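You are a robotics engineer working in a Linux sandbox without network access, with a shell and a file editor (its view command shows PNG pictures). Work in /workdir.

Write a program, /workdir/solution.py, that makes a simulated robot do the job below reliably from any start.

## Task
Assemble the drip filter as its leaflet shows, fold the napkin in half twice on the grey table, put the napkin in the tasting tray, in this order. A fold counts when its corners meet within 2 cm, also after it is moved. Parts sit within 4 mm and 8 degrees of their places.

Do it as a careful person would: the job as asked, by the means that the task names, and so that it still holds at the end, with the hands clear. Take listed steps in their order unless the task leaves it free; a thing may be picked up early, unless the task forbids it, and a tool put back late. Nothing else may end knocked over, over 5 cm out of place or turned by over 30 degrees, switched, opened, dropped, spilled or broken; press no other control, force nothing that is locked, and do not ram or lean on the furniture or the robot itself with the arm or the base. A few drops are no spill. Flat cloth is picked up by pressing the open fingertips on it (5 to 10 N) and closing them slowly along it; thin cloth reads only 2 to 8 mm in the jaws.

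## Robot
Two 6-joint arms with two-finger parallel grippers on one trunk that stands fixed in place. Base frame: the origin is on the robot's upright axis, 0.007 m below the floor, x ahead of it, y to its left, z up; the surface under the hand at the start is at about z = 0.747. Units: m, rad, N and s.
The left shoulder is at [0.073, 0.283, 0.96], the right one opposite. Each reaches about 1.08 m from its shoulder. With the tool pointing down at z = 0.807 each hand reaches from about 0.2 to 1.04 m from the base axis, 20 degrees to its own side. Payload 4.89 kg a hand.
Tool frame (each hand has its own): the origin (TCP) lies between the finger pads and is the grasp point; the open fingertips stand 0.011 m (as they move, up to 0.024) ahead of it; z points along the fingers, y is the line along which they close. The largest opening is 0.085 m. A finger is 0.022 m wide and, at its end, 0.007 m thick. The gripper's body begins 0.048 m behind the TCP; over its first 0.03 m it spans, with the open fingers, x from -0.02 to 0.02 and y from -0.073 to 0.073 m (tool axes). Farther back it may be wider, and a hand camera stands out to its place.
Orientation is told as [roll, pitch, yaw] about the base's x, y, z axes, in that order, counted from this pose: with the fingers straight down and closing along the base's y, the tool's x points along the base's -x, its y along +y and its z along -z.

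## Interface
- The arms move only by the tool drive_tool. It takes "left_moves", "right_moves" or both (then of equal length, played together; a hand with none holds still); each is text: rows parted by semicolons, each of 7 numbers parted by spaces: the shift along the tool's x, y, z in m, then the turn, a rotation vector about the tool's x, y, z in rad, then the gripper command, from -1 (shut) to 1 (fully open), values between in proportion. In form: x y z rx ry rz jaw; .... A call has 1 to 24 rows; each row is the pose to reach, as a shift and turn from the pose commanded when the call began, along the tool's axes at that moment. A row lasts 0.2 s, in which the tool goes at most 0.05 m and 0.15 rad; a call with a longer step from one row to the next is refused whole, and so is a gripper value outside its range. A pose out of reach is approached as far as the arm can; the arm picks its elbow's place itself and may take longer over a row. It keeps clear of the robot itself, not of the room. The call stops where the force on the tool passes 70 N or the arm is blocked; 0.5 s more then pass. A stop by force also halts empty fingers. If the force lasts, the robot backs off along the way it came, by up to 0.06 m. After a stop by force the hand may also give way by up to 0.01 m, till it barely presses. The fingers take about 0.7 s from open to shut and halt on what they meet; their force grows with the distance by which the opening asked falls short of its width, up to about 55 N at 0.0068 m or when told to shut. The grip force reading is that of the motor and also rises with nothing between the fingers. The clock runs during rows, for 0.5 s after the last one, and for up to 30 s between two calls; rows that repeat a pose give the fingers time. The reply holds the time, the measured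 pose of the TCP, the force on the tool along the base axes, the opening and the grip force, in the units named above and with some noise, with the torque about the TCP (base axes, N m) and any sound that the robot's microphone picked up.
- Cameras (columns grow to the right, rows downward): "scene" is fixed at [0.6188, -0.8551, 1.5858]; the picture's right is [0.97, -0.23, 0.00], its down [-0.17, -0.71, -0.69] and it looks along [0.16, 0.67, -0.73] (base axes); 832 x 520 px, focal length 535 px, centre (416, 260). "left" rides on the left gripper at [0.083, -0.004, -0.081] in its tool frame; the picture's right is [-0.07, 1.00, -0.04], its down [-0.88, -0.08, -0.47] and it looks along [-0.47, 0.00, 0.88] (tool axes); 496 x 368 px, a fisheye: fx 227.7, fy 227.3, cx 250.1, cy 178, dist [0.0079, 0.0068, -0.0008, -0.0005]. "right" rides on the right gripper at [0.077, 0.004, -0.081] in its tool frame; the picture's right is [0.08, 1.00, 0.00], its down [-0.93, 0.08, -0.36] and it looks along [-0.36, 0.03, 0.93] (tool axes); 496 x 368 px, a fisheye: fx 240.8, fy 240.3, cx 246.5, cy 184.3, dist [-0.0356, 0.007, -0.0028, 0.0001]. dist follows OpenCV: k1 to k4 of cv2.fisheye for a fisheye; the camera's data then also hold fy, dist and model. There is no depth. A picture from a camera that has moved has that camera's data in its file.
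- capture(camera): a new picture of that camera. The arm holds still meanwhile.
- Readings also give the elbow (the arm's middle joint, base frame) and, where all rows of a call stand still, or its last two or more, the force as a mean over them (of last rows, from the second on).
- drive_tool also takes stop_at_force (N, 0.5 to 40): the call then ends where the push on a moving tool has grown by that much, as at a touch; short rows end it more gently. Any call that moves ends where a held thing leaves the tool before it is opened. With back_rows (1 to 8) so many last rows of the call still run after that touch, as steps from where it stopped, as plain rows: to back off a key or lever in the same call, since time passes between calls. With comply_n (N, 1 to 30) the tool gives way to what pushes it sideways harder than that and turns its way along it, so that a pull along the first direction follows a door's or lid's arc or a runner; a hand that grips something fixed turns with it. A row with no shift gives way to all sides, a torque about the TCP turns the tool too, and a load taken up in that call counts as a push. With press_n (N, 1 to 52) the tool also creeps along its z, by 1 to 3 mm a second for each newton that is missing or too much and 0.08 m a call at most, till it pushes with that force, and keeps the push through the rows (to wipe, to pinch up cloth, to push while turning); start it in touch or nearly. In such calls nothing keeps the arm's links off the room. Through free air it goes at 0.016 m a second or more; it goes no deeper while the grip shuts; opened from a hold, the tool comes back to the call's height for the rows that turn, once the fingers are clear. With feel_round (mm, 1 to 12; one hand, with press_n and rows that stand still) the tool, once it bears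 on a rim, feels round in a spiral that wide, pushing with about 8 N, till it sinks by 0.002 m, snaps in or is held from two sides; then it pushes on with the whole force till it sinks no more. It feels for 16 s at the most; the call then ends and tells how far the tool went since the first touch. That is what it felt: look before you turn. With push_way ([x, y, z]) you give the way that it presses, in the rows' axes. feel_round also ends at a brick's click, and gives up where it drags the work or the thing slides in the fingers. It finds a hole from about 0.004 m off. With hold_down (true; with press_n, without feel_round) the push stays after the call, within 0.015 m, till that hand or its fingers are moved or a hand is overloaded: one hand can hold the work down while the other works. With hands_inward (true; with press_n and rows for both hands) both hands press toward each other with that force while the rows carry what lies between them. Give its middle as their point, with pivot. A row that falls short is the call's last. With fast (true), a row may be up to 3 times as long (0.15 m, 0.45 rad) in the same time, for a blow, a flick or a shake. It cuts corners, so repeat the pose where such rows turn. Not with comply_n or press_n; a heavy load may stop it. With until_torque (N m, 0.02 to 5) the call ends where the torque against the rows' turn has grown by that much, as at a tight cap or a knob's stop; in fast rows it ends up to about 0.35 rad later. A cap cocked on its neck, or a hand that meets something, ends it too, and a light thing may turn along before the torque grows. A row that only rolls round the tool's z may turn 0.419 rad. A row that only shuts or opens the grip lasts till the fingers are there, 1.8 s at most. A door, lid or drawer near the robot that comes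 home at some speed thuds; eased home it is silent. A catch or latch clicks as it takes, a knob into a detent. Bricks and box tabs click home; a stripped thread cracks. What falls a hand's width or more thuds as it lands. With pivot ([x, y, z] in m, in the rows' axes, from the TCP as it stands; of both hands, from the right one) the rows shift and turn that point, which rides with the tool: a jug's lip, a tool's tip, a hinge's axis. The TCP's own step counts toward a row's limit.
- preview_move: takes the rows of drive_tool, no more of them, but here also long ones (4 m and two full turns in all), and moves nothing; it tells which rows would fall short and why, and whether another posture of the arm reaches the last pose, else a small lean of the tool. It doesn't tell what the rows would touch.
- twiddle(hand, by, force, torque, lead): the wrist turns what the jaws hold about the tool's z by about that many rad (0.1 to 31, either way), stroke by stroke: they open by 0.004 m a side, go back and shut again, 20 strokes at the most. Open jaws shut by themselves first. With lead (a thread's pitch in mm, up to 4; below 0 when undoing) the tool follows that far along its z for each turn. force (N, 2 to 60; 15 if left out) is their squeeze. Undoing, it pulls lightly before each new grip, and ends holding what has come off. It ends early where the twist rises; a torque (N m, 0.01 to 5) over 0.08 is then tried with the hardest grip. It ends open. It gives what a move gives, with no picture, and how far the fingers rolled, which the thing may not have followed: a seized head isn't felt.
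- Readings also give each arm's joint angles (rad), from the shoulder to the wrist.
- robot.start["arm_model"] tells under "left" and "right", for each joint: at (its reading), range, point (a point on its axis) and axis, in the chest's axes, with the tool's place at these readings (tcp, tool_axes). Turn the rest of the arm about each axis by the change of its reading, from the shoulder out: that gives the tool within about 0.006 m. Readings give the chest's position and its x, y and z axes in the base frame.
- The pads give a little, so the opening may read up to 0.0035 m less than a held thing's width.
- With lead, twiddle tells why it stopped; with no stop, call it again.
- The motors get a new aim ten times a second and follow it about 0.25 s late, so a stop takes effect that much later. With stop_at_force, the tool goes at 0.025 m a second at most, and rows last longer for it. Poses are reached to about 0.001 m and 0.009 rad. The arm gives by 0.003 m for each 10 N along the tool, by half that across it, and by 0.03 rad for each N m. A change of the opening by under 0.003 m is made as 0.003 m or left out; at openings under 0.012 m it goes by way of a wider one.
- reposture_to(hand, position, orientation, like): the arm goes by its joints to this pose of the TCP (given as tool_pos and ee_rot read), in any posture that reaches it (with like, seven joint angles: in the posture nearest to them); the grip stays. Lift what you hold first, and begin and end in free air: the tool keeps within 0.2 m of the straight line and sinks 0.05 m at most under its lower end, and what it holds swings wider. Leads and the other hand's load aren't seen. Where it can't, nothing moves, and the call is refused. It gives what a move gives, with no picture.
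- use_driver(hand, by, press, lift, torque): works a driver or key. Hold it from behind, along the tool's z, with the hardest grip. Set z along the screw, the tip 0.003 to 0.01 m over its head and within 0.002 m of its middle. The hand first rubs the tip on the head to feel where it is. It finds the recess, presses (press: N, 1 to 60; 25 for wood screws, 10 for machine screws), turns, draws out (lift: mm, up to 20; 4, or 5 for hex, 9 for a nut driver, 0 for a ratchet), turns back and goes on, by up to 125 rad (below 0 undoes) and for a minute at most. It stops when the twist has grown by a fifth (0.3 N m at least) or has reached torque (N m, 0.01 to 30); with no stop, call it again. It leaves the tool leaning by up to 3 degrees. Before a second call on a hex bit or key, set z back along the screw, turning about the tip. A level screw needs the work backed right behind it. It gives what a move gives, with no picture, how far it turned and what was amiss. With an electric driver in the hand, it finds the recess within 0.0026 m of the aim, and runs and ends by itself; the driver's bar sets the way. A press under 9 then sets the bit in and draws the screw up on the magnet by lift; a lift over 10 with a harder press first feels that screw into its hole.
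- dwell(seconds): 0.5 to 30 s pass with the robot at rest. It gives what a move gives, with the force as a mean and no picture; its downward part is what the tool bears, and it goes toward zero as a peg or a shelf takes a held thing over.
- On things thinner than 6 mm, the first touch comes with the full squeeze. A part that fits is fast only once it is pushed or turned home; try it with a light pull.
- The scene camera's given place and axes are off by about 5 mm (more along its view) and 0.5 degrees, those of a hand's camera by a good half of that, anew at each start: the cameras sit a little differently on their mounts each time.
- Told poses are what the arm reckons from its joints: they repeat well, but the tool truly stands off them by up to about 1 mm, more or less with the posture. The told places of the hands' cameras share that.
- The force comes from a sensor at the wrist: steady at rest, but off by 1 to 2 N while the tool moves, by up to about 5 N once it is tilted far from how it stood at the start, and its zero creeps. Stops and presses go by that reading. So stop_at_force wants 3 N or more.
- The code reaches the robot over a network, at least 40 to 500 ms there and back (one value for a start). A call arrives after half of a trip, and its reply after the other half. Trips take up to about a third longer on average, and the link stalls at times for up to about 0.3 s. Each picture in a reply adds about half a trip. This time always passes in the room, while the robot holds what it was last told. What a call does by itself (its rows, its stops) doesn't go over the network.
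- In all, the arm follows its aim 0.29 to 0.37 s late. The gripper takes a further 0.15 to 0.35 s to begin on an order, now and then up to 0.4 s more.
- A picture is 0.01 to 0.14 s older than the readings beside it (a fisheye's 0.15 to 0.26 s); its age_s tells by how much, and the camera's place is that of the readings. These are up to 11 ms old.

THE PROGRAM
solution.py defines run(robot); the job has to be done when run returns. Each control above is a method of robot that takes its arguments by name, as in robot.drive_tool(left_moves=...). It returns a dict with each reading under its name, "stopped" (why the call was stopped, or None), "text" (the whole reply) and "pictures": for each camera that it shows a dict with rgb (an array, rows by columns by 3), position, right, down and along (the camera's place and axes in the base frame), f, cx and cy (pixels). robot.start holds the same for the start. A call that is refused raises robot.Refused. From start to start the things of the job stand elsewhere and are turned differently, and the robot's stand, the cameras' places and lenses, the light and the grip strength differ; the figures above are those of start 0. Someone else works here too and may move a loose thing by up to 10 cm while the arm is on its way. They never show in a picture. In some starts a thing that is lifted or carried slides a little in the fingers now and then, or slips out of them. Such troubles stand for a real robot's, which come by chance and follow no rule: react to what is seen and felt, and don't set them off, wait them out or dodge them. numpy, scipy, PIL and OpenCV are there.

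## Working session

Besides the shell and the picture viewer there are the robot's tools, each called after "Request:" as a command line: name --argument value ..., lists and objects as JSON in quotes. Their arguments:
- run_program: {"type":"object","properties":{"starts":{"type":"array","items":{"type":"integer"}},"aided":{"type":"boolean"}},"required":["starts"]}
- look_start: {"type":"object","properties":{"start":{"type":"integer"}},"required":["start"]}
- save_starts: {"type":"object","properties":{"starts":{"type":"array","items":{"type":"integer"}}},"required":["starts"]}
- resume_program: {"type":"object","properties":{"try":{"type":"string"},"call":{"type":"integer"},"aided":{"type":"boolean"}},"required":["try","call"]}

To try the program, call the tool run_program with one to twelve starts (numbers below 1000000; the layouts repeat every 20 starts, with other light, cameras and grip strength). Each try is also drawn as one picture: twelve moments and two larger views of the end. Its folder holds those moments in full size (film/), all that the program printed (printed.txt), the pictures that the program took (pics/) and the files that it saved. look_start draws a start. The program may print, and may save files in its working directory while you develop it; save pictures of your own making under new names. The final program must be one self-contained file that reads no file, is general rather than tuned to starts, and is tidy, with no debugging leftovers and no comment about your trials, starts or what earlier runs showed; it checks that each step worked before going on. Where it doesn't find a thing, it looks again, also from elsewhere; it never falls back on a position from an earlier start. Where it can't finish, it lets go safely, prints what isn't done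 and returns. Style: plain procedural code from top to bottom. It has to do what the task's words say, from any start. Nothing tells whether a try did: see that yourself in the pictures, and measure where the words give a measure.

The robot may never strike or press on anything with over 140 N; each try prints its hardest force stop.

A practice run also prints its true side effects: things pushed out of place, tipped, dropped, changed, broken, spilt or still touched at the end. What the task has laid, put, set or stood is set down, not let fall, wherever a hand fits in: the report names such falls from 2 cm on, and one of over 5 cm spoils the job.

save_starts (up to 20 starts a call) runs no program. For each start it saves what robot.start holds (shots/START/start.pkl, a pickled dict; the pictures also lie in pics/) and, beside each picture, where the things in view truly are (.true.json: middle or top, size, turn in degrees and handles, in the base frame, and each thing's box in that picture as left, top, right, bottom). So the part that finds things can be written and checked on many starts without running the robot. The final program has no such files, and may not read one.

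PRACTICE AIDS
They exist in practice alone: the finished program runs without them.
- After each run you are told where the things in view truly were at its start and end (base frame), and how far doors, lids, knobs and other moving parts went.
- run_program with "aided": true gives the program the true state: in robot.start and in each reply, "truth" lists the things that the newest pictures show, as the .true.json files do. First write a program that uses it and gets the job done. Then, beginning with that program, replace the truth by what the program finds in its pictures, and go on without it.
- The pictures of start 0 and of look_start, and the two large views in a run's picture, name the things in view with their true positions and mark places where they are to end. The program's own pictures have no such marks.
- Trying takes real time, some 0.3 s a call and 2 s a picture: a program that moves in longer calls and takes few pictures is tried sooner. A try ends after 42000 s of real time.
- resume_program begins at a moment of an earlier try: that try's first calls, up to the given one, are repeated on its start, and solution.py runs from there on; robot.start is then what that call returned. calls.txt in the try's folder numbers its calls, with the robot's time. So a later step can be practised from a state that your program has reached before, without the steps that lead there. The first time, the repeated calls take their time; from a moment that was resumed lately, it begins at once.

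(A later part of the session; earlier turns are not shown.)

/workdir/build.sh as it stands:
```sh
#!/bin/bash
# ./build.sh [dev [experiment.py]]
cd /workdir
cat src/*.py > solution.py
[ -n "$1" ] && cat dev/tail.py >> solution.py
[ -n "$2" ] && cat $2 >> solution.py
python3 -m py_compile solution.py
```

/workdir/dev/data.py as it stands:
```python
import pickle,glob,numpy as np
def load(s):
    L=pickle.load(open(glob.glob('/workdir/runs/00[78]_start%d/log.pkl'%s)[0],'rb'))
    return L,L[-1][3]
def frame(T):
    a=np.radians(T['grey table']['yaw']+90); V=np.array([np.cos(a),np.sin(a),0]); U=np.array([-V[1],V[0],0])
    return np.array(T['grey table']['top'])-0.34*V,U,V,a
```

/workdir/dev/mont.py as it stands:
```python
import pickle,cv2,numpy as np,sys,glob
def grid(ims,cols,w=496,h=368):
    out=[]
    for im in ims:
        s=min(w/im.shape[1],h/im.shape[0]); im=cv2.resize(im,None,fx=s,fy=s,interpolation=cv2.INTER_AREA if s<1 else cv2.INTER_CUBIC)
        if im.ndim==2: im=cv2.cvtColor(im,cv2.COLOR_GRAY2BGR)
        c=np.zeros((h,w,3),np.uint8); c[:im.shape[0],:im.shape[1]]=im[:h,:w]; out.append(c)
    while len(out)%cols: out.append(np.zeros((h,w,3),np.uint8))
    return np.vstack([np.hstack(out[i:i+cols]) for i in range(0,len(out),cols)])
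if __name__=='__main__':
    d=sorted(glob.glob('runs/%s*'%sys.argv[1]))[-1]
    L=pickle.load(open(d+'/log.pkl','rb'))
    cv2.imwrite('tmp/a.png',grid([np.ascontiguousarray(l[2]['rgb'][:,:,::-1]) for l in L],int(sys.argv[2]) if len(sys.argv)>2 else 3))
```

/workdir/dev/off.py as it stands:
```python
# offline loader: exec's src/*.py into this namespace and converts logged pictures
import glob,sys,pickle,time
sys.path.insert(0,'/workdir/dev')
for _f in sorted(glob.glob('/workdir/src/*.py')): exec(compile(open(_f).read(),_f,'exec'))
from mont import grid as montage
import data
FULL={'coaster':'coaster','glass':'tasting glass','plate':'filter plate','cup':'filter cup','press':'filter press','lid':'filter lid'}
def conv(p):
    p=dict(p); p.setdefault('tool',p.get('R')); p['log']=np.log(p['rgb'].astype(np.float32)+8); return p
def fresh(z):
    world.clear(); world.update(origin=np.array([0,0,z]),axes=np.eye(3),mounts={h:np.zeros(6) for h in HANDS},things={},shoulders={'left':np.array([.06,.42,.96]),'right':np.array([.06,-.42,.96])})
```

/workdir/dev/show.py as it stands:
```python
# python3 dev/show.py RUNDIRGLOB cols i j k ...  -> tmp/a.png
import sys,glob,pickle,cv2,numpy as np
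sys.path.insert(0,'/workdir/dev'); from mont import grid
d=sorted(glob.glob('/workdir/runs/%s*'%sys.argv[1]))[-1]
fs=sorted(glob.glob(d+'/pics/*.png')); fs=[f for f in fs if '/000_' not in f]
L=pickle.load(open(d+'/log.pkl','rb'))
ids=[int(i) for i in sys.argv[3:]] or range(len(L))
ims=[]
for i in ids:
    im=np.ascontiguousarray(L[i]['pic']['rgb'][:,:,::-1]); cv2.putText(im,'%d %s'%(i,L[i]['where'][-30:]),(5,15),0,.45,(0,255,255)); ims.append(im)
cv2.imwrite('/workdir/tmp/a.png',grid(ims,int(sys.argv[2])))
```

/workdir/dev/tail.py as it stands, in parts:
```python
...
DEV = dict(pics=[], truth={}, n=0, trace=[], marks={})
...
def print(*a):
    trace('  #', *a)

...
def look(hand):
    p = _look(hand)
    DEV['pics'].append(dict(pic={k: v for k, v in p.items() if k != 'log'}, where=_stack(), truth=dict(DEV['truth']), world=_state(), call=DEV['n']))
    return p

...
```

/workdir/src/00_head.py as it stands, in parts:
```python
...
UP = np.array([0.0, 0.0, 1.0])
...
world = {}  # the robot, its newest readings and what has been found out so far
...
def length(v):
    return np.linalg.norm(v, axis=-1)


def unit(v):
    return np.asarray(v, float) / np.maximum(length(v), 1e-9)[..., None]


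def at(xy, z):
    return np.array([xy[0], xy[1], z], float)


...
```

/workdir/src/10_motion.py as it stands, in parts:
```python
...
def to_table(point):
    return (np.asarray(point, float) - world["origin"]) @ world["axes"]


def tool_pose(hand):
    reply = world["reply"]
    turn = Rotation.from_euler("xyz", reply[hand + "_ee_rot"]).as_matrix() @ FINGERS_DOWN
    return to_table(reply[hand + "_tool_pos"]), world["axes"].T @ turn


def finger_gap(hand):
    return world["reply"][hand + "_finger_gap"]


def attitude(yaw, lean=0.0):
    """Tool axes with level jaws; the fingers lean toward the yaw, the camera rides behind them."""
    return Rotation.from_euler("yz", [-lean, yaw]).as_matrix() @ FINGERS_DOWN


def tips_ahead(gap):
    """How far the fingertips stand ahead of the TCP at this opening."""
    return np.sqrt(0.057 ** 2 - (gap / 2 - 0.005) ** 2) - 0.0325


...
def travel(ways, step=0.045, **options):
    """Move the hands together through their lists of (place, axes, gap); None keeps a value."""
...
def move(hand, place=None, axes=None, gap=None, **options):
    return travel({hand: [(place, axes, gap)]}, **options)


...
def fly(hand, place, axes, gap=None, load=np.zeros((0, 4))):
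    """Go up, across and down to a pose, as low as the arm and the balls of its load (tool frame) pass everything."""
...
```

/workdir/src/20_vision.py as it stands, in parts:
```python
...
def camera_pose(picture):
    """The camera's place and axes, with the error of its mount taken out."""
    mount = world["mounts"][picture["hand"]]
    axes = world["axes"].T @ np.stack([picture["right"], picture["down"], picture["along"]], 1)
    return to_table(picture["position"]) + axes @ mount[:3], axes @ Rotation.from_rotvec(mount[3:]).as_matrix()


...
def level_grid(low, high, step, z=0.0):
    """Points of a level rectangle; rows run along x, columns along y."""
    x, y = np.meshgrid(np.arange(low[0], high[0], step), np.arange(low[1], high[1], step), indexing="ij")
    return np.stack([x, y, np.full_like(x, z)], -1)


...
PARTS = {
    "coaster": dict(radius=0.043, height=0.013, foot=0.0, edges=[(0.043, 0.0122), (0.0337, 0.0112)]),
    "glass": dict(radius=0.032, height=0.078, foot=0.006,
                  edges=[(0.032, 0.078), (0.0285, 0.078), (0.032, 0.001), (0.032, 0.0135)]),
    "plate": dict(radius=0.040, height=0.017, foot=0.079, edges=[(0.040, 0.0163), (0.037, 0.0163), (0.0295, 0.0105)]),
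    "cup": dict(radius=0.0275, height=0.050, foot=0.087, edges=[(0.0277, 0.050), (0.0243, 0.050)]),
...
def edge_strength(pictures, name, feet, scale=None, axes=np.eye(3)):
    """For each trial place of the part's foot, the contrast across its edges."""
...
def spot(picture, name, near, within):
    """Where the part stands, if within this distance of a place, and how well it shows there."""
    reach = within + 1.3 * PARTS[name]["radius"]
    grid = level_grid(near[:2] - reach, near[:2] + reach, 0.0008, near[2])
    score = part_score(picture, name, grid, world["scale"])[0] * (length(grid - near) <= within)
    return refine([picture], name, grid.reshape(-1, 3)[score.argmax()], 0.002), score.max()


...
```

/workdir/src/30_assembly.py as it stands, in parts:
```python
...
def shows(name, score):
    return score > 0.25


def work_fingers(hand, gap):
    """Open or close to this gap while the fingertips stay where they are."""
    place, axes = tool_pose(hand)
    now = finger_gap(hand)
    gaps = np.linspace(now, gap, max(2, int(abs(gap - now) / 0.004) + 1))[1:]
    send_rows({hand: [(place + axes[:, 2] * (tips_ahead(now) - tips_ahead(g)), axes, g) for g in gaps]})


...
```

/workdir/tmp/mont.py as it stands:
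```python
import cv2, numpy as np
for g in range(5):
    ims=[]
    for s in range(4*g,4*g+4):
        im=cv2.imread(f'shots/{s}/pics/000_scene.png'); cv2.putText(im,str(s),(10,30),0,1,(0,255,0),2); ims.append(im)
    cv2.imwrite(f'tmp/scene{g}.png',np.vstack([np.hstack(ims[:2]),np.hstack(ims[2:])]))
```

View /workdir/tmp/a.png

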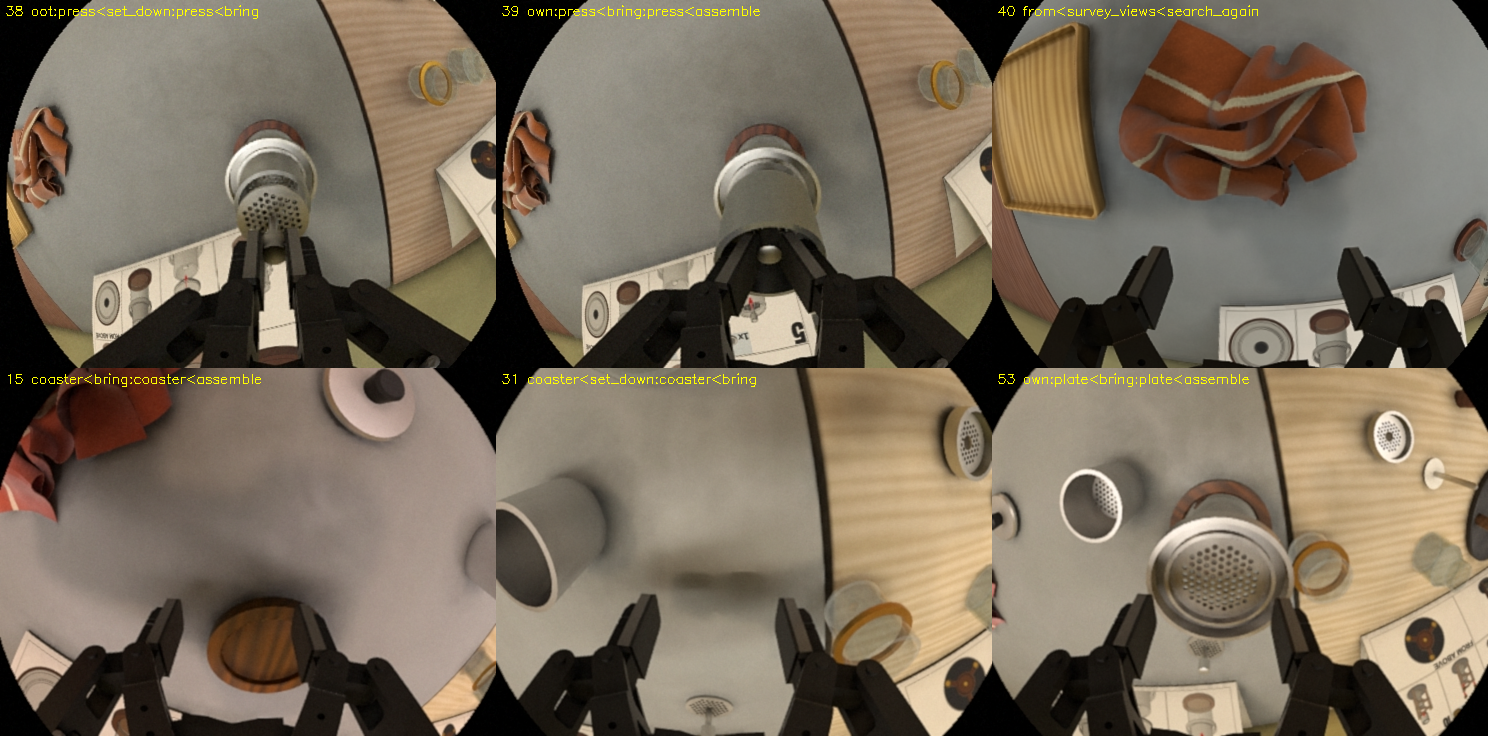

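```bash
cd /workdir && grep "^8[5-9] \|^9[0-2] " runs/012_start21/trace.txt | cut -c1-140; cat >> src/20_vision.py <<'EOF'
def locate(picture, name, near, within, rise):
    """Where the part's foot is, within these distances beside and above or below a place, and how well it shows."""
    foot, _ = spot(picture, name, near, within)
    rim = UP * PARTS[name]["edges"][0][1] * world["scale"]
    ray = foot + rim - camera_pose(picture)[0]
    for depth, side in ((rise, 0.0012), (0.001, 0.0003)):
        shifts = level_grid((-2, -2), (2.5, 2.5), 1).reshape(-1, 1, 3) * side / 2
        feet = (foot + shifts + np.linspace(-depth, depth, 13)[:, None] * ray / ray[2]).reshape(-1, 3)
        foot = feet[edge_strength([picture], name, feet).argmax()]
    return foot, spot(picture, name, foot, 0.001)[1]


EOF
cat > tmp/t4.py <<'EOF'
exec(open('dev/off.py').read())
np.set_printoptions(precision=1,suppress=True,linewidth=200)
res={}
for d in sorted(glob.glob('runs/%s*'%sys.argv[1])):
    L=pickle.load(open(d+'/log.pkl','rb'))
    for i,l in enumerate(L):
        w=l['where'].split('<')[0]
        if ':' not in w: continue
        name=w.split(':')[1]; world.clear(); world.update(l['world'])
        t=l['truth'][FULL[name]]
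        if t['call']!=l['call'] : continue
        true=to_table(t['centre'])-UP*t['size'][2]/2
        t0=time.time()
        f,sc=locate(l['pic'],name,true+[.001,-.001,.002],0.008,0.006)
        tool=world['axes'].T@l['pic']['tool']
        e=(f-true)*1000; back=unit(tool[:2,0]); side=unit(tool[:2,1])
        res.setdefault((name,w.split(':')[0]),[]).append('%s/%d[%.1f %.1f %.1f]%.2f'%(d[-2:],i,e[:2]@back,e[:2]@side,e[2],sc))
    print(d,world['scale'],(l['truth']['coaster']['size'][0]+l['truth']['filter plate']['size'][0]+l['truth']['tasting glass']['size'][2])/.244,world['origin'][2]-l['truth']['grey table']['top'][2],world['mounts']['left']*1000,time.time()-t0)
for k in sorted(res): print(k,' '.join(res[k][:9]))
EOF
python3 tmp/t4.py 012
```

```text
85 172s fly<take:coaster<bring L [ 0.0803 -0.4016  0.0528] g0.0601 F[0.2, 0.2, -0.3] 
86 pic 28 left look<look<take
87 173s take:coaster<bring:coaster<assemble L [ 0.0824 -0.4016  0.0419] g0.0387 F[0.1, 0.1, 0.4] 
88 176s take:coaster<bring:coaster<assemble L [ 0.0826 -0.4021  0.0299] g0.0387 F[0.1, -0.2, 0.9] stopped in row 10 (left hand): the force o
89 177s work_fingers<take:coaster<bring L [ 0.0828 -0.402   0.029 ] g0.0537 F[-0.2, 0.6, 3.9] 
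90 180s take:coaster<bring:coaster<assemble L [ 0.0822 -0.4022  0.0279] g0.0596 F[0.8, 0.6, 1.9] 
91 pic 29 left look<look<take
92 182s take:coaster<bring:coaster<assemble L [ 0.0827 -0.4013  0.042 ] g0.0605 F[0.2, -0.1, -0.6] Traceback (most recent call last):
  File "/workdir/tmp/t4.py", line 14, in <module>
    f,sc=locate(l['pic'],name,true+[.001,-.001,.002],0.008,0.006)
         ~~~~~~^^^^^^^^^^^^^^^^^^^^^^^^^^^^^^^^^^^^^^^^^^^^^^^^^^
  File "/workdir/src/20_vision.py", line 329, in locate
    foot, _ = spot(picture, name, near, within)
              ~~~~^^^^^^^^^^^^^^^^^^^^^^^^^^^^^
  File "/workdir/src/20_vision.py", line 264, in spot
    score = part_score(picture, name, grid, world["scale"])[0] * (length(grid - near) <= within)
            ~~~~~~~~~~^^^^^^^^^^^^^^^^^^^^^^^^^^^^^^^^^^^^^
  File "/workdir/src/20_vision.py", line 203, in part_score
    cosine, sine, seen = edge_field(picture, grid + UP * height)
                         ~~~~~~~~~~^^^^^^^^^^^^^^^^^^^^^^^^^^^^^
  File "/workdir/src/20_vision.py", line 191, in edge_field
    view, seen = plan_view(picture, grid)
                 ~~~~~~~~~^^^^^^^^^^^^^^^
  File "/workdir/src/20_vision.py", line 64, in plan_view
    return sample(picture["log"], layers[..., :2]), layers[..., 2] > 0.8
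                  ~~~~~~~^^^^^^^
KeyError: 'log'
```

```bash
cd /workdir && sed -i "s/locate(l\['pic'\]/locate(conv(l['pic'])/" tmp/t4.py && python3 tmp/t4.py 012; python3 dev/show.py 012_start21 3 17 29 30 32 33 50
```

```text
runs/012_start20 0.9660000000000001 0.9631147540983607 -0.00038027826631348294 [ 2.3  0.5 -0.6 -7.8  4.2  0.7] 0.038541316986083984
runs/012_start21 1.071 1.0737704918032787 -0.0008802782663135389 [ 2.2 -3.3  6.3 -2.9  3.2 -4.4] 0.08037471771240234
runs/012_start30 1.0530000000000002 1.0491803278688525 -0.0010802782663135169 [ 0.7 -1.2 -5.2 -1.6 -0.2 -1.6] 0.058483123779296875
runs/012_start38 0.997 1.0 -0.00028027826631349395 [-0.5  1.1 -5.  -0.6  1.  -0.5] 0.0613093376159668
('coaster', 'held_foot') 20/17[-0.6 0.4 -0.7]0.72 20/18[-0.7 0.3 -0.3]0.74 21/25[0.1 1.6 -1.7]0.71 21/26[0.1 1.6 -1.3]0.76 21/30[-1.3 -0.1 -1.8]0.83 21/31[49.3 -114.1 -5.0]-0.00 21/41[-1.9 -0.2 -0.8]0.77 21/42[-1.1 0.5 -1.0]0.77 30/17[0.2 1.8 -0.8]0.69
('coaster', 'set_down') 20/19[-0.0 -0.2 -0.5]0.83 21/27[0.1 1.2 -1.5]0.85 21/43[-0.8 0.4 -2.2]0.86 30/19[0.0 1.2 -1.5]0.86 38/14[-0.3 0.3 -1.8]0.88
('coaster', 'take') 20/15[0.1 0.8 -0.2]0.83 20/16[-0.7 0.4 -0.2]0.73 21/15[0.2 1.2 -0.3]0.42 21/23[-0.1 0.3 -1.8]0.84 21/24[-0.2 1.5 -1.5]0.75 21/28[-1.3 0.9 -2.2]0.84 21/29[-1.4 -0.2 -2.0]0.81 21/39[-1.7 0.1 -2.2]0.83 21/40[-0.0 0.8 -1.5]0.82
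('cup', 'held_foot') 20/32[-0.3 0.2 -1.0]0.52 20/33[-0.6 -0.1 -0.3]0.48 30/12[0.1 2.1 -0.7]0.67 30/13[0.5 1.6 -0.0]0.66 30/37[0.4 2.3 -1.2]0.62 30/38[0.5 2.2 -0.8]0.57 38/32[-0.8 -0.3 -0.3]0.78 38/33[-1.6 -0.3 -0.8]0.81 38/45[-0.7 0.9 -0.7]0.49
('cup', 'set_down') 20/34[-0.3 0.6 -1.3]0.73 30/14[0.2 1.0 -1.5]0.84 30/39[0.2 1.2 -1.5]0.80 38/34[-0.9 -0.2 -0.5]0.78 38/47[-0.8 0.4 -1.8]0.75
('cup', 'take') 20/30[-0.2 0.7 -1.3]0.78 20/31[-0.6 0.3 -1.0]0.50 30/10[-0.3 1.7 -1.5]0.85 30/11[-0.4 1.9 -0.8]0.68 30/35[-0.2 0.9 -2.0]0.80 30/36[0.3 1.5 -0.8]0.64 38/30[-0.9 -0.4 -0.5]0.73 38/31[-0.9 -0.3 0.0]0.77 38/35[-9.2 1.9 -0.3]0.96
('glass', 'held_foot') 20/12[0.1 0.2 0.3]0.39 20/13[0.7 0.2 -0.3]0.41 20/22[0.9 0.4 0.3]0.42 20/23[0.8 1.0 -0.5]0.46 21/12[-1.1 0.6 -0.5]0.40 21/13[5.1 -1.5 3.7]0.29 21/46[4.5 -1.7 2.8]0.29 21/47[0.4 0.1 2.3]0.43 30/22[0.3 0.9 -0.5]0.38
('glass', 'set_down') 20/14[0.7 0.6 -1.2]0.31 20/24[0.2 -0.0 -0.2]0.39 21/14[-1.3 0.1 -2.0]0.35 21/48[-1.2 0.1 -0.5]0.53 30/24[0.7 1.3 -0.7]0.47 38/19[-0.7 0.9 -2.0]0.57 38/24[-0.3 0.7 -0.7]0.55
('glass', 'take') 20/10[-0.4 0.3 -1.2]0.34 20/11[-0.2 0.3 -0.5]0.37 20/20[0.4 0.8 -1.7]0.31 20/21[0.2 0.6 -0.7]0.41 21/10[3.9 -2.2 3.8]0.35 21/11[-0.7 0.1 -0.8]0.39 21/44[-1.1 0.0 -2.0]0.27 21/45[3.9 2.7 2.2]0.33 30/20[-0.8 1.2 -1.8]0.39
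('lid', 'held_foot') 30/47[-0.5 1.8 -0.8]0.56 30/48[8.1 4.1 8.2]0.45 38/55[2.5 0.1 1.8]0.48 38/56[6.1 1.5 6.0]0.32
('lid', 'set_down') 30/49[-0.2 2.0 -1.8]0.68 38/57[-1.1 1.4 -1.0]0.76
('lid', 'take') 30/45[0.5 1.1 -2.0]0.58 30/46[-0.4 1.8 -1.2]0.50 38/53[-1.6 0.8 -3.8]0.71 38/54[4.9 1.2 4.5]0.45
('plate', 'held_foot') 20/27[-0.4 0.5 0.0]0.56 20/28[0.5 0.0 0.5]0.54 21/51[-0.8 0.1 -1.3]0.58 21/52[-1.3 0.2 -1.3]0.54 30/27[0.1 -0.8 0.7]0.50 30/28[-0.2 -2.5 0.7]0.48 30/32[0.6 1.4 0.8]0.58 30/33[1.0 0.9 1.2]0.55 38/27[0.1 1.0 1.0]0.63
('plate', 'set_down') 20/29[1.0 0.5 0.5]0.63 21/53[-1.1 -0.1 -0.7]0.57 30/29[-0.3 -2.2 -0.3]0.65 30/34[0.7 1.9 0.8]0.57 38/29[0.3 1.1 0.0]0.60
('plate', 'take') 20/25[-0.2 0.9 0.5]0.67 20/26[-0.4 0.7 0.2]0.59 21/49[-0.4 -0.6 -2.3]0.64 21/50[-0.8 0.1 -1.3]0.58 30/25[-0.2 -1.2 -0.7]0.56 30/26[0.1 -0.8 0.5]0.50 30/30[0.8 1.7 0.0]0.64 30/31[1.0 1.4 0.3]0.59 38/25[-0.1 0.7 -1.5]0.66
('press', 'held_foot') 20/37[1.3 1.0 0.3]0.55 20/38[1.5 0.7 2.0]0.45 30/42[0.4 0.8 -0.5]0.47 30/43[0.6 1.3 -0.8]0.36 38/50[0.5 0.9 0.2]0.35 38/51[1.4 0.3 1.2]0.36
('press', 'set_down') 20/39[1.8 -0.2 3.0]0.21 30/44[6.5 1.7 9.0]0.38 38/52[0.9 1.2 0.3]0.37
('press', 'take') 20/35[0.1 0.5 0.2]0.68 20/36[0.2 1.1 0.8]0.48 30/40[0.5 1.0 -1.3]0.66 30/41[-0.1 0.7 -1.0]0.52 38/48[-0.1 0.1 -1.0]0.66 38/49[-0.2 0.9 -0.8]0.42
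```

View /workdir/tmp/a.png

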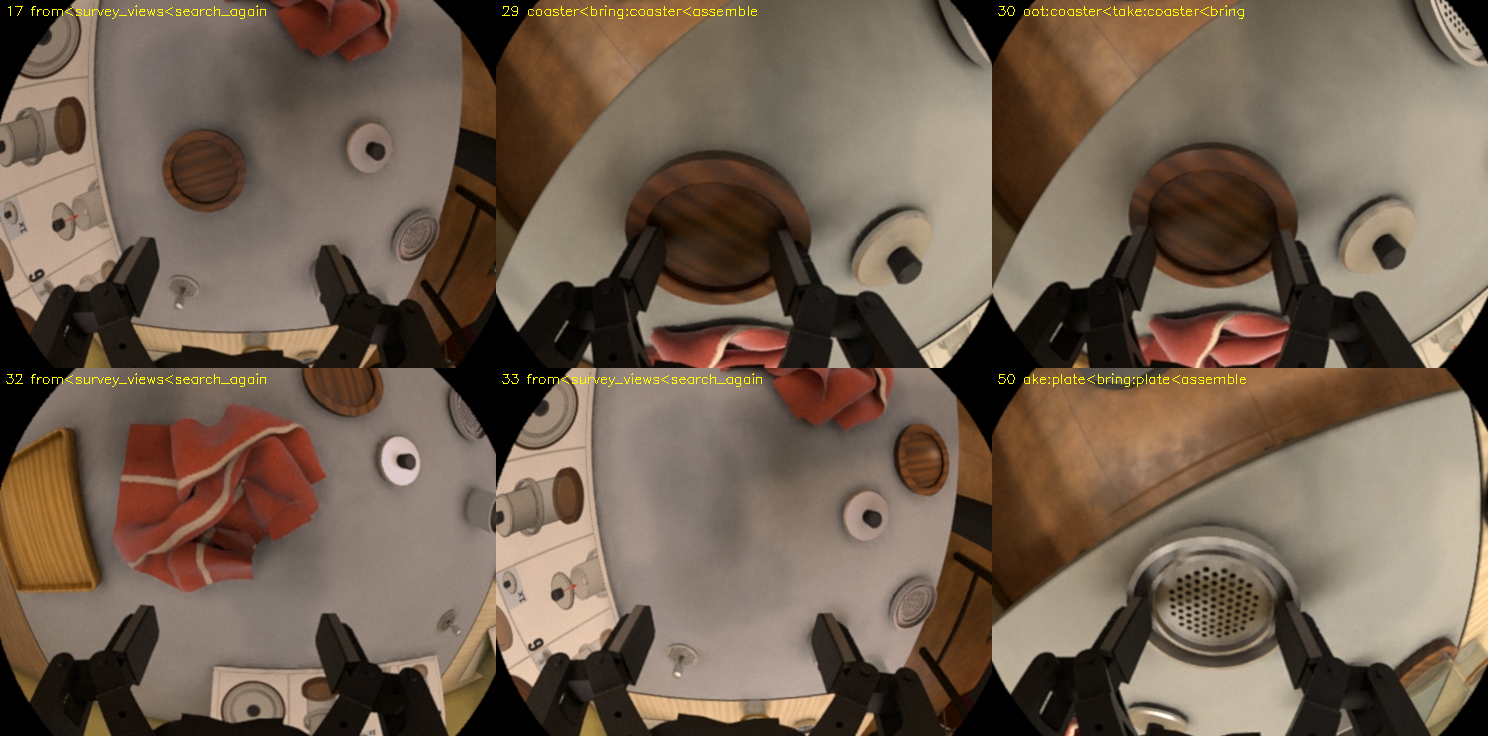

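```bash
cd /workdir && cat > dev/slides.py <<'EOF'
exec(open('/workdir/dev/off.py').read())
np.set_printoptions(precision=0,suppress=True,linewidth=200)
for d in sorted(glob.glob('runs/%s*'%sys.argv[1])):
    L=pickle.load(open(d+'/log.pkl','rb')); ref=None; out=[]
    for i,l in enumerate(L):
        w=l['where'].split('<')[0]
        if ':' not in w: continue
        name=w.split(':')[1]; t=l['truth'][FULL[name]]
        if t['call']!=l['call']: continue
        rel=(np.array(t['centre'])-l['pic']['tcp'])@l['pic']['tool']*1000
        if w.startswith('held') and (length(rel-ref)>2 or t['tilt']>1): out.append('%d %s %s t%d'%(i,name,rel-ref,t['tilt']))
        ref=rel
    print(d,'; '.join(out))
EOF
python3 dev/slides.py '01[12]'
cat >> dev/tail.py <<'EOF'

def resume(robot, folder, mark=None, pic=None):
    world.clear()
    if mark:
        DEV['n'], state, DEV['truth'] = _pk.load(open('/workdir/runs/%s/marks.pkl' % folder, 'rb'))[mark]
    else:
        l = _pk.load(open('/workdir/runs/%s/log.pkl' % folder, 'rb'))[pic]
        DEV['n'], state, DEV['truth'] = l['call'], l['world'], l['truth']
    world.update(state, robot=robot)
    world['reply'] = robot.dwell(seconds=0.5)

def true_foot(name):
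    t = DEV['truth'][FULL[name]]
    return to_table(t['centre']) - UP * t['size'][2] / 2, t['tilt']
EOF
cat > dev/e7.py <<'EOF'
def experiment(robot):
    resume(robot, '012_start21', pic=28)
    h = 'left'
    axes = tool_pose(h)[1]
    foot = true_foot('coaster')[0]
    move(h, at(foot, 0.0085 + tips_ahead(0.046)), axes, 0.046, step=0.004)
    for g in np.arange(0.0495, 0.078, 0.0035):
        move(h, at(foot, 0.0085 + tips_ahead(min(g, 0.056))), axes, g)
        r = world['reply']
        print('%.4f' % g, r['left_finger_gap'], r['left_grip_force'], r['left_wrist_force'], r['time'])
        if g > 0.06:
            look(h); print(true_foot('coaster'))
    move(h, tool_pose(h)[0] + 0.015 * UP)
    look(h); print(true_foot('coaster'))
EOF
./build.sh dev dev/e7.py
```

```text
runs/011_start20 13 glass [-13.   3.  24.] t0
runs/011_start21 
runs/011_start30 
runs/011_start38 
runs/012_start20 33 cup [ 0. -0.  3.] t0
runs/012_start21 30 coaster [-0. -1. 14.] t0; 31 coaster [  74. -372.    9.] t0
runs/012_start30 
runs/012_start38 
```

Request:
resume_program --try "012_start21" --call 86 --aided true

```text
start 21: the program ran to its end; ended at 190 s after 19 calls; force stops 0; side effects: the hand isn't clear of phin coaster; picture: runs/013_start21/film.png
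truly, at the start (base frame, m): coaster middle [0.883, -0.217, 0.745], turned 8.0 degrees; tasting glass middle [0.803, 0.074, 0.78], turned 91.0 degrees; filter plate middle [0.649, -0.033, 0.747], turned 79.0 degrees; filter cup middle [0.793, -0.008, 0.765], turned 93.0 degrees; filter press middle [1.009, -0.011, 0.759], turned 173.0 degrees; filter lid middle [0.739, -0.179, 0.753], turned 1.0 degrees; napkin middle [0.768, -0.386, 0.752], its own corners [[0.743, -0.342, 0.738], [0.806, -0.292, 0.746], [0.874, -0.362, 0.738], [0.673, -0.476, 0.738]], 33% lying open; grey table top [0.897, -0.352, 0.738], turned -99.0 degrees; tasting tray top [0.75, -0.667, 0.742], turned -92.0 degrees; tasting tray middle [0.75, -0.667, 0.751], turned -92.0 degrees; tower lid middle [0.715, 0.188, 0.752], turned -91.0 degrees
truly, at the end (base frame, m): coaster middle [0.645, -0.244, 0.745], turned 8.0 degrees; tasting glass middle [0.718, 0.092, 0.78], turned 101.0 degrees; filter plate middle [0.649, -0.033, 0.747], turned 79.0 degrees; filter cup middle [0.793, -0.008, 0.765], turned 93.0 degrees; filter press middle [1.009, -0.011, 0.759], turned 173.0 degrees; filter lid middle [0.739, -0.179, 0.753], turned 1.0 degrees; napkin middle [0.768, -0.386, 0.752], its own corners [[0.743, -0.342, 0.738], [0.806, -0.292, 0.746], [0.874, -0.362, 0.738], [0.673, -0.476, 0.738]], 33% lying open; grey table top [0.897, -0.352, 0.738], turned -99.0 degrees; tasting tray top [0.75, -0.667, 0.742], turned -92.0 degrees; tasting tray middle [0.75, -0.667, 0.751], turned -92.0 degrees; tower lid middle [0.715, 0.188, 0.752], turned -91.0 degrees
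```

```bash
cd /workdir; ls runs | tail -1; grep "#" runs/013*/trace.txt; python3 dev/show.py 013 3 0 2 4
```

```text
013_start21
  # 0.0495 0.0499 0.1 [0.2, 0.1, 0.6] 176.3
  # 0.0530 0.0528 0.2 [0.4, -0.2, 2.6] 177.9
  # 0.0565 0.0568 0.1 [0.6, -0.2, 3.2] 179.5
  # 0.0600 0.0605 0.0 [0.2, 0.3, 2.7] 181.1
  # (array([ 0.0811, -0.401 ,  0.0009]), 0)
  # 0.0635 0.0616 0.0 [0.1, 0.5, 2.0] 183.0
  # (array([ 0.0823, -0.4019,  0.0009]), 0)
  # 0.0670 0.0684 0.1 [0.1, 0.4, -0.7] 184.0
  # (array([ 0.0823, -0.4019,  0.0029]), 0)
  # 0.0705 0.0719 0.0 [0.2, 0.0, -0.1] 185.7
  # (array([ 0.0811, -0.401 ,  0.0039]), 0)
  # 0.0740 0.0744 1.0 [0.0, 0.1, 2.3] 187.4
  # (array([ 0.0814, -0.403 ,  0.0009]), 0)
  # 0.0775 0.0777 1.4 [0.7, -0.8, 4.4] 188.4
  # (array([ 0.0814, -0.403 ,  0.0009]), 0)
  # (array([ 0.0814, -0.403 ,  0.0009]), 0)
```

View /workdir/tmp/a.png

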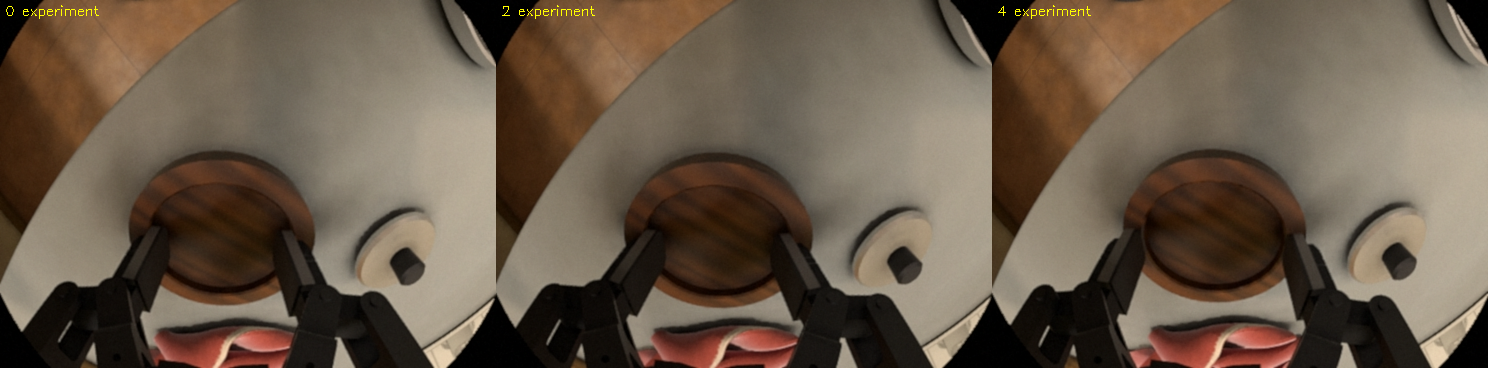

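```bash
cd /workdir && cat > dev/e7.py <<'EOF'
def experiment(robot):
    resume(robot, '012_start21', pic=28)
    h = 'left'
    for name, r, tips, top, yaw in (('coaster', 0.037, 0.006, 0.012, -2.6), ('plate', 0.0377, 0.012, 0.0165, 2.2)):
        for lean in (0, -0.3, -0.6):
            axes = attitude(yaw if lean else 2.3, lean)
            look(h)
            foot = true_foot(name)[0]
            s = world['scale']
            sine, cosine = abs(axes[2, 0]) + 1e-6, -axes[2, 2]
            fw = 0.011 * cosine - (min((top - tips) / sine, 0.022) * cosine - (top - tips) * sine / cosine) / 2
            p = foot + at(fw * unit(axes[:2, 2]), tips * s + 0.011 * sine) - axes[:, 2] * tips_ahead(0.02) + axes[:, 1] * r * s * np.sign(axes[1, 1])
            fly(h, p + 0.03 * UP, axes, 0.024 if name == 'coaster' else 0.016)
            move(h, p + 0.008 * UP)
            move(h, p - 0.008 * UP, stop_at_force=3.5, step=0.002)
            print(name, lean, 'touch', (tool_pose(h)[0] - p)[2])
            move(h, tool_pose(h)[0] + 0.001 * UP)
            work_fingers(h, 0.0)
            q = tool_pose(h)[0]
            print(finger_gap(h), world['reply']['left_grip_force'], world['reply']['left_wrist_force'])
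            move(h, q + 0.03 * UP)
            look(h); print(true_foot(name)[0] - foot, true_foot(name)[1], finger_gap(h))
            travel({h: [(q + (0, 0.1, 0.15), None, None), (q + 0.03 * UP, None, None)]})
            look(h); print(true_foot(name)[0] - foot, true_foot(name)[1], finger_gap(h))
            move(h, q + 0.006 * UP)
            move(h, q - 0.005 * UP, stop_at_force=3.5, step=0.002)
            move(h, tool_pose(h)[0] + 0.001 * UP)
            work_fingers(h, 0.02)
            move(h, q + 0.04 * UP)
EOF
./build.sh dev dev/e7.py
```

```text
(no output)
```

Request:
resume_program --try "012_start21" --call 86 --aided true

```text
start 21: the program ran to its end; ended at 309 s after 94 calls; force stops 0; side effects: none; picture: runs/014_start21/film.png
truly, at the start (base frame, m): coaster middle [0.883, -0.217, 0.745], turned 8.0 degrees; tasting glass middle [0.803, 0.074, 0.78], turned 91.0 degrees; filter plate middle [0.649, -0.033, 0.747], turned 79.0 degrees; filter cup middle [0.793, -0.008, 0.765], turned 93.0 degrees; filter press middle [1.009, -0.011, 0.759], turned 173.0 degrees; filter lid middle [0.739, -0.179, 0.753], turned 1.0 degrees; napkin middle [0.768, -0.386, 0.752], its own corners [[0.743, -0.342, 0.738], [0.806, -0.292, 0.746], [0.874, -0.362, 0.738], [0.673, -0.476, 0.738]], 33% lying open; grey table top [0.897, -0.352, 0.738], turned -99.0 degrees; tasting tray top [0.75, -0.667, 0.742], turned -92.0 degrees; tasting tray middle [0.75, -0.667, 0.751], turned -92.0 degrees; tower lid middle [0.715, 0.188, 0.752], turned -91.0 degrees
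truly, at the end (base frame, m): coaster middle [0.642, -0.246, 0.745], turned -1.0 degrees; tasting glass middle [0.719, 0.095, 0.78], turned 101.0 degrees; filter plate middle [0.65, -0.028, 0.747], turned 72.0 degrees; filter cup middle [0.793, -0.008, 0.765], turned 93.0 degrees; filter press middle [1.009, -0.011, 0.759], turned 173.0 degrees; filter lid middle [0.739, -0.179, 0.753], turned 1.0 degrees; napkin middle [0.768, -0.386, 0.752], its own corners [[0.743, -0.342, 0.738], [0.806, -0.292, 0.746], [0.874, -0.362, 0.738], [0.673, -0.476, 0.738]], 33% lying open; grey table top [0.897, -0.352, 0.738], turned -99.0 degrees; tasting tray top [0.75, -0.667, 0.742], turned -92.0 degrees; tower lid middle [0.715, 0.188, 0.752], turned -91.0 degrees; coffee cylinder middle [0.924, 0.145, 0.767], turned -127.0 degrees; drip spreader middle [0.831, 0.258, 0.747], turned -149.0 degrees; water vessel middle [0.734, 0.363, 0.778], turned -95.0 degrees; ceramic filter middle [0.886, 0.321, 0.772], turned -150.0 degrees; drip flask middle [0.99, 0.308, 0.773], turned -87.0 degrees
```

```bash
cd /workdir; grep "#" runs/014*/trace.txt; python3 dev/show.py 014 3 1 4 7 10 13 16
```

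```text
  # coaster 0 touch -0.0009062892663135175
  # 0.0117 56.7 [0.1, 0.5, 0.7]
  # [0.   0.   0.03] 0 0.0117
  # [0.    0.    0.029] 0 0.0117
  # coaster -0.3 touch -0.0005725690672074984
  # 0.0108 86.7 [0.6, 1.0, 3.7]
  # [-0.0056 -0.0029  0.025 ] 7 0.0099
  # [-0.0055 -0.0039  0.027 ] 7 0.0099
  # coaster -0.6 touch -0.0004764566004513901
  # 0.0099 46.6 [0.4, 0.5, 0.9]
  # [ 0.0011 -0.0008  0.029 ] 0 0.0099
  # [ 0.0002 -0.001   0.03  ] 0 0.0099
  # plate 0 touch 0.0006677107336864885
  # 0.0035 82.6 [0.3, 0.2, 0.4]
  # [ 0.0002 -0.001   0.03  ] 0 0.0035
  # [0.001  0.0002 0.029 ] 0 0.0035
  # plate -0.3 touch 0.0005014309327925626
  # 0.002 79.9 [0.8, -0.5, 0.1]
  # [-0.0036  0.0035  0.03  ] 0 0.002
  # [-0.0026  0.0036  0.03  ] 0 0.002
  # plate -0.6 touch 0.0030975433995486107
  # 0.0 69.5 [1.3, -0.8, 1.1]
  # [0.0008 0.0011 0.    ] 0 0.0
  # [0.0008 0.0011 0.    ] 0 0.0
```

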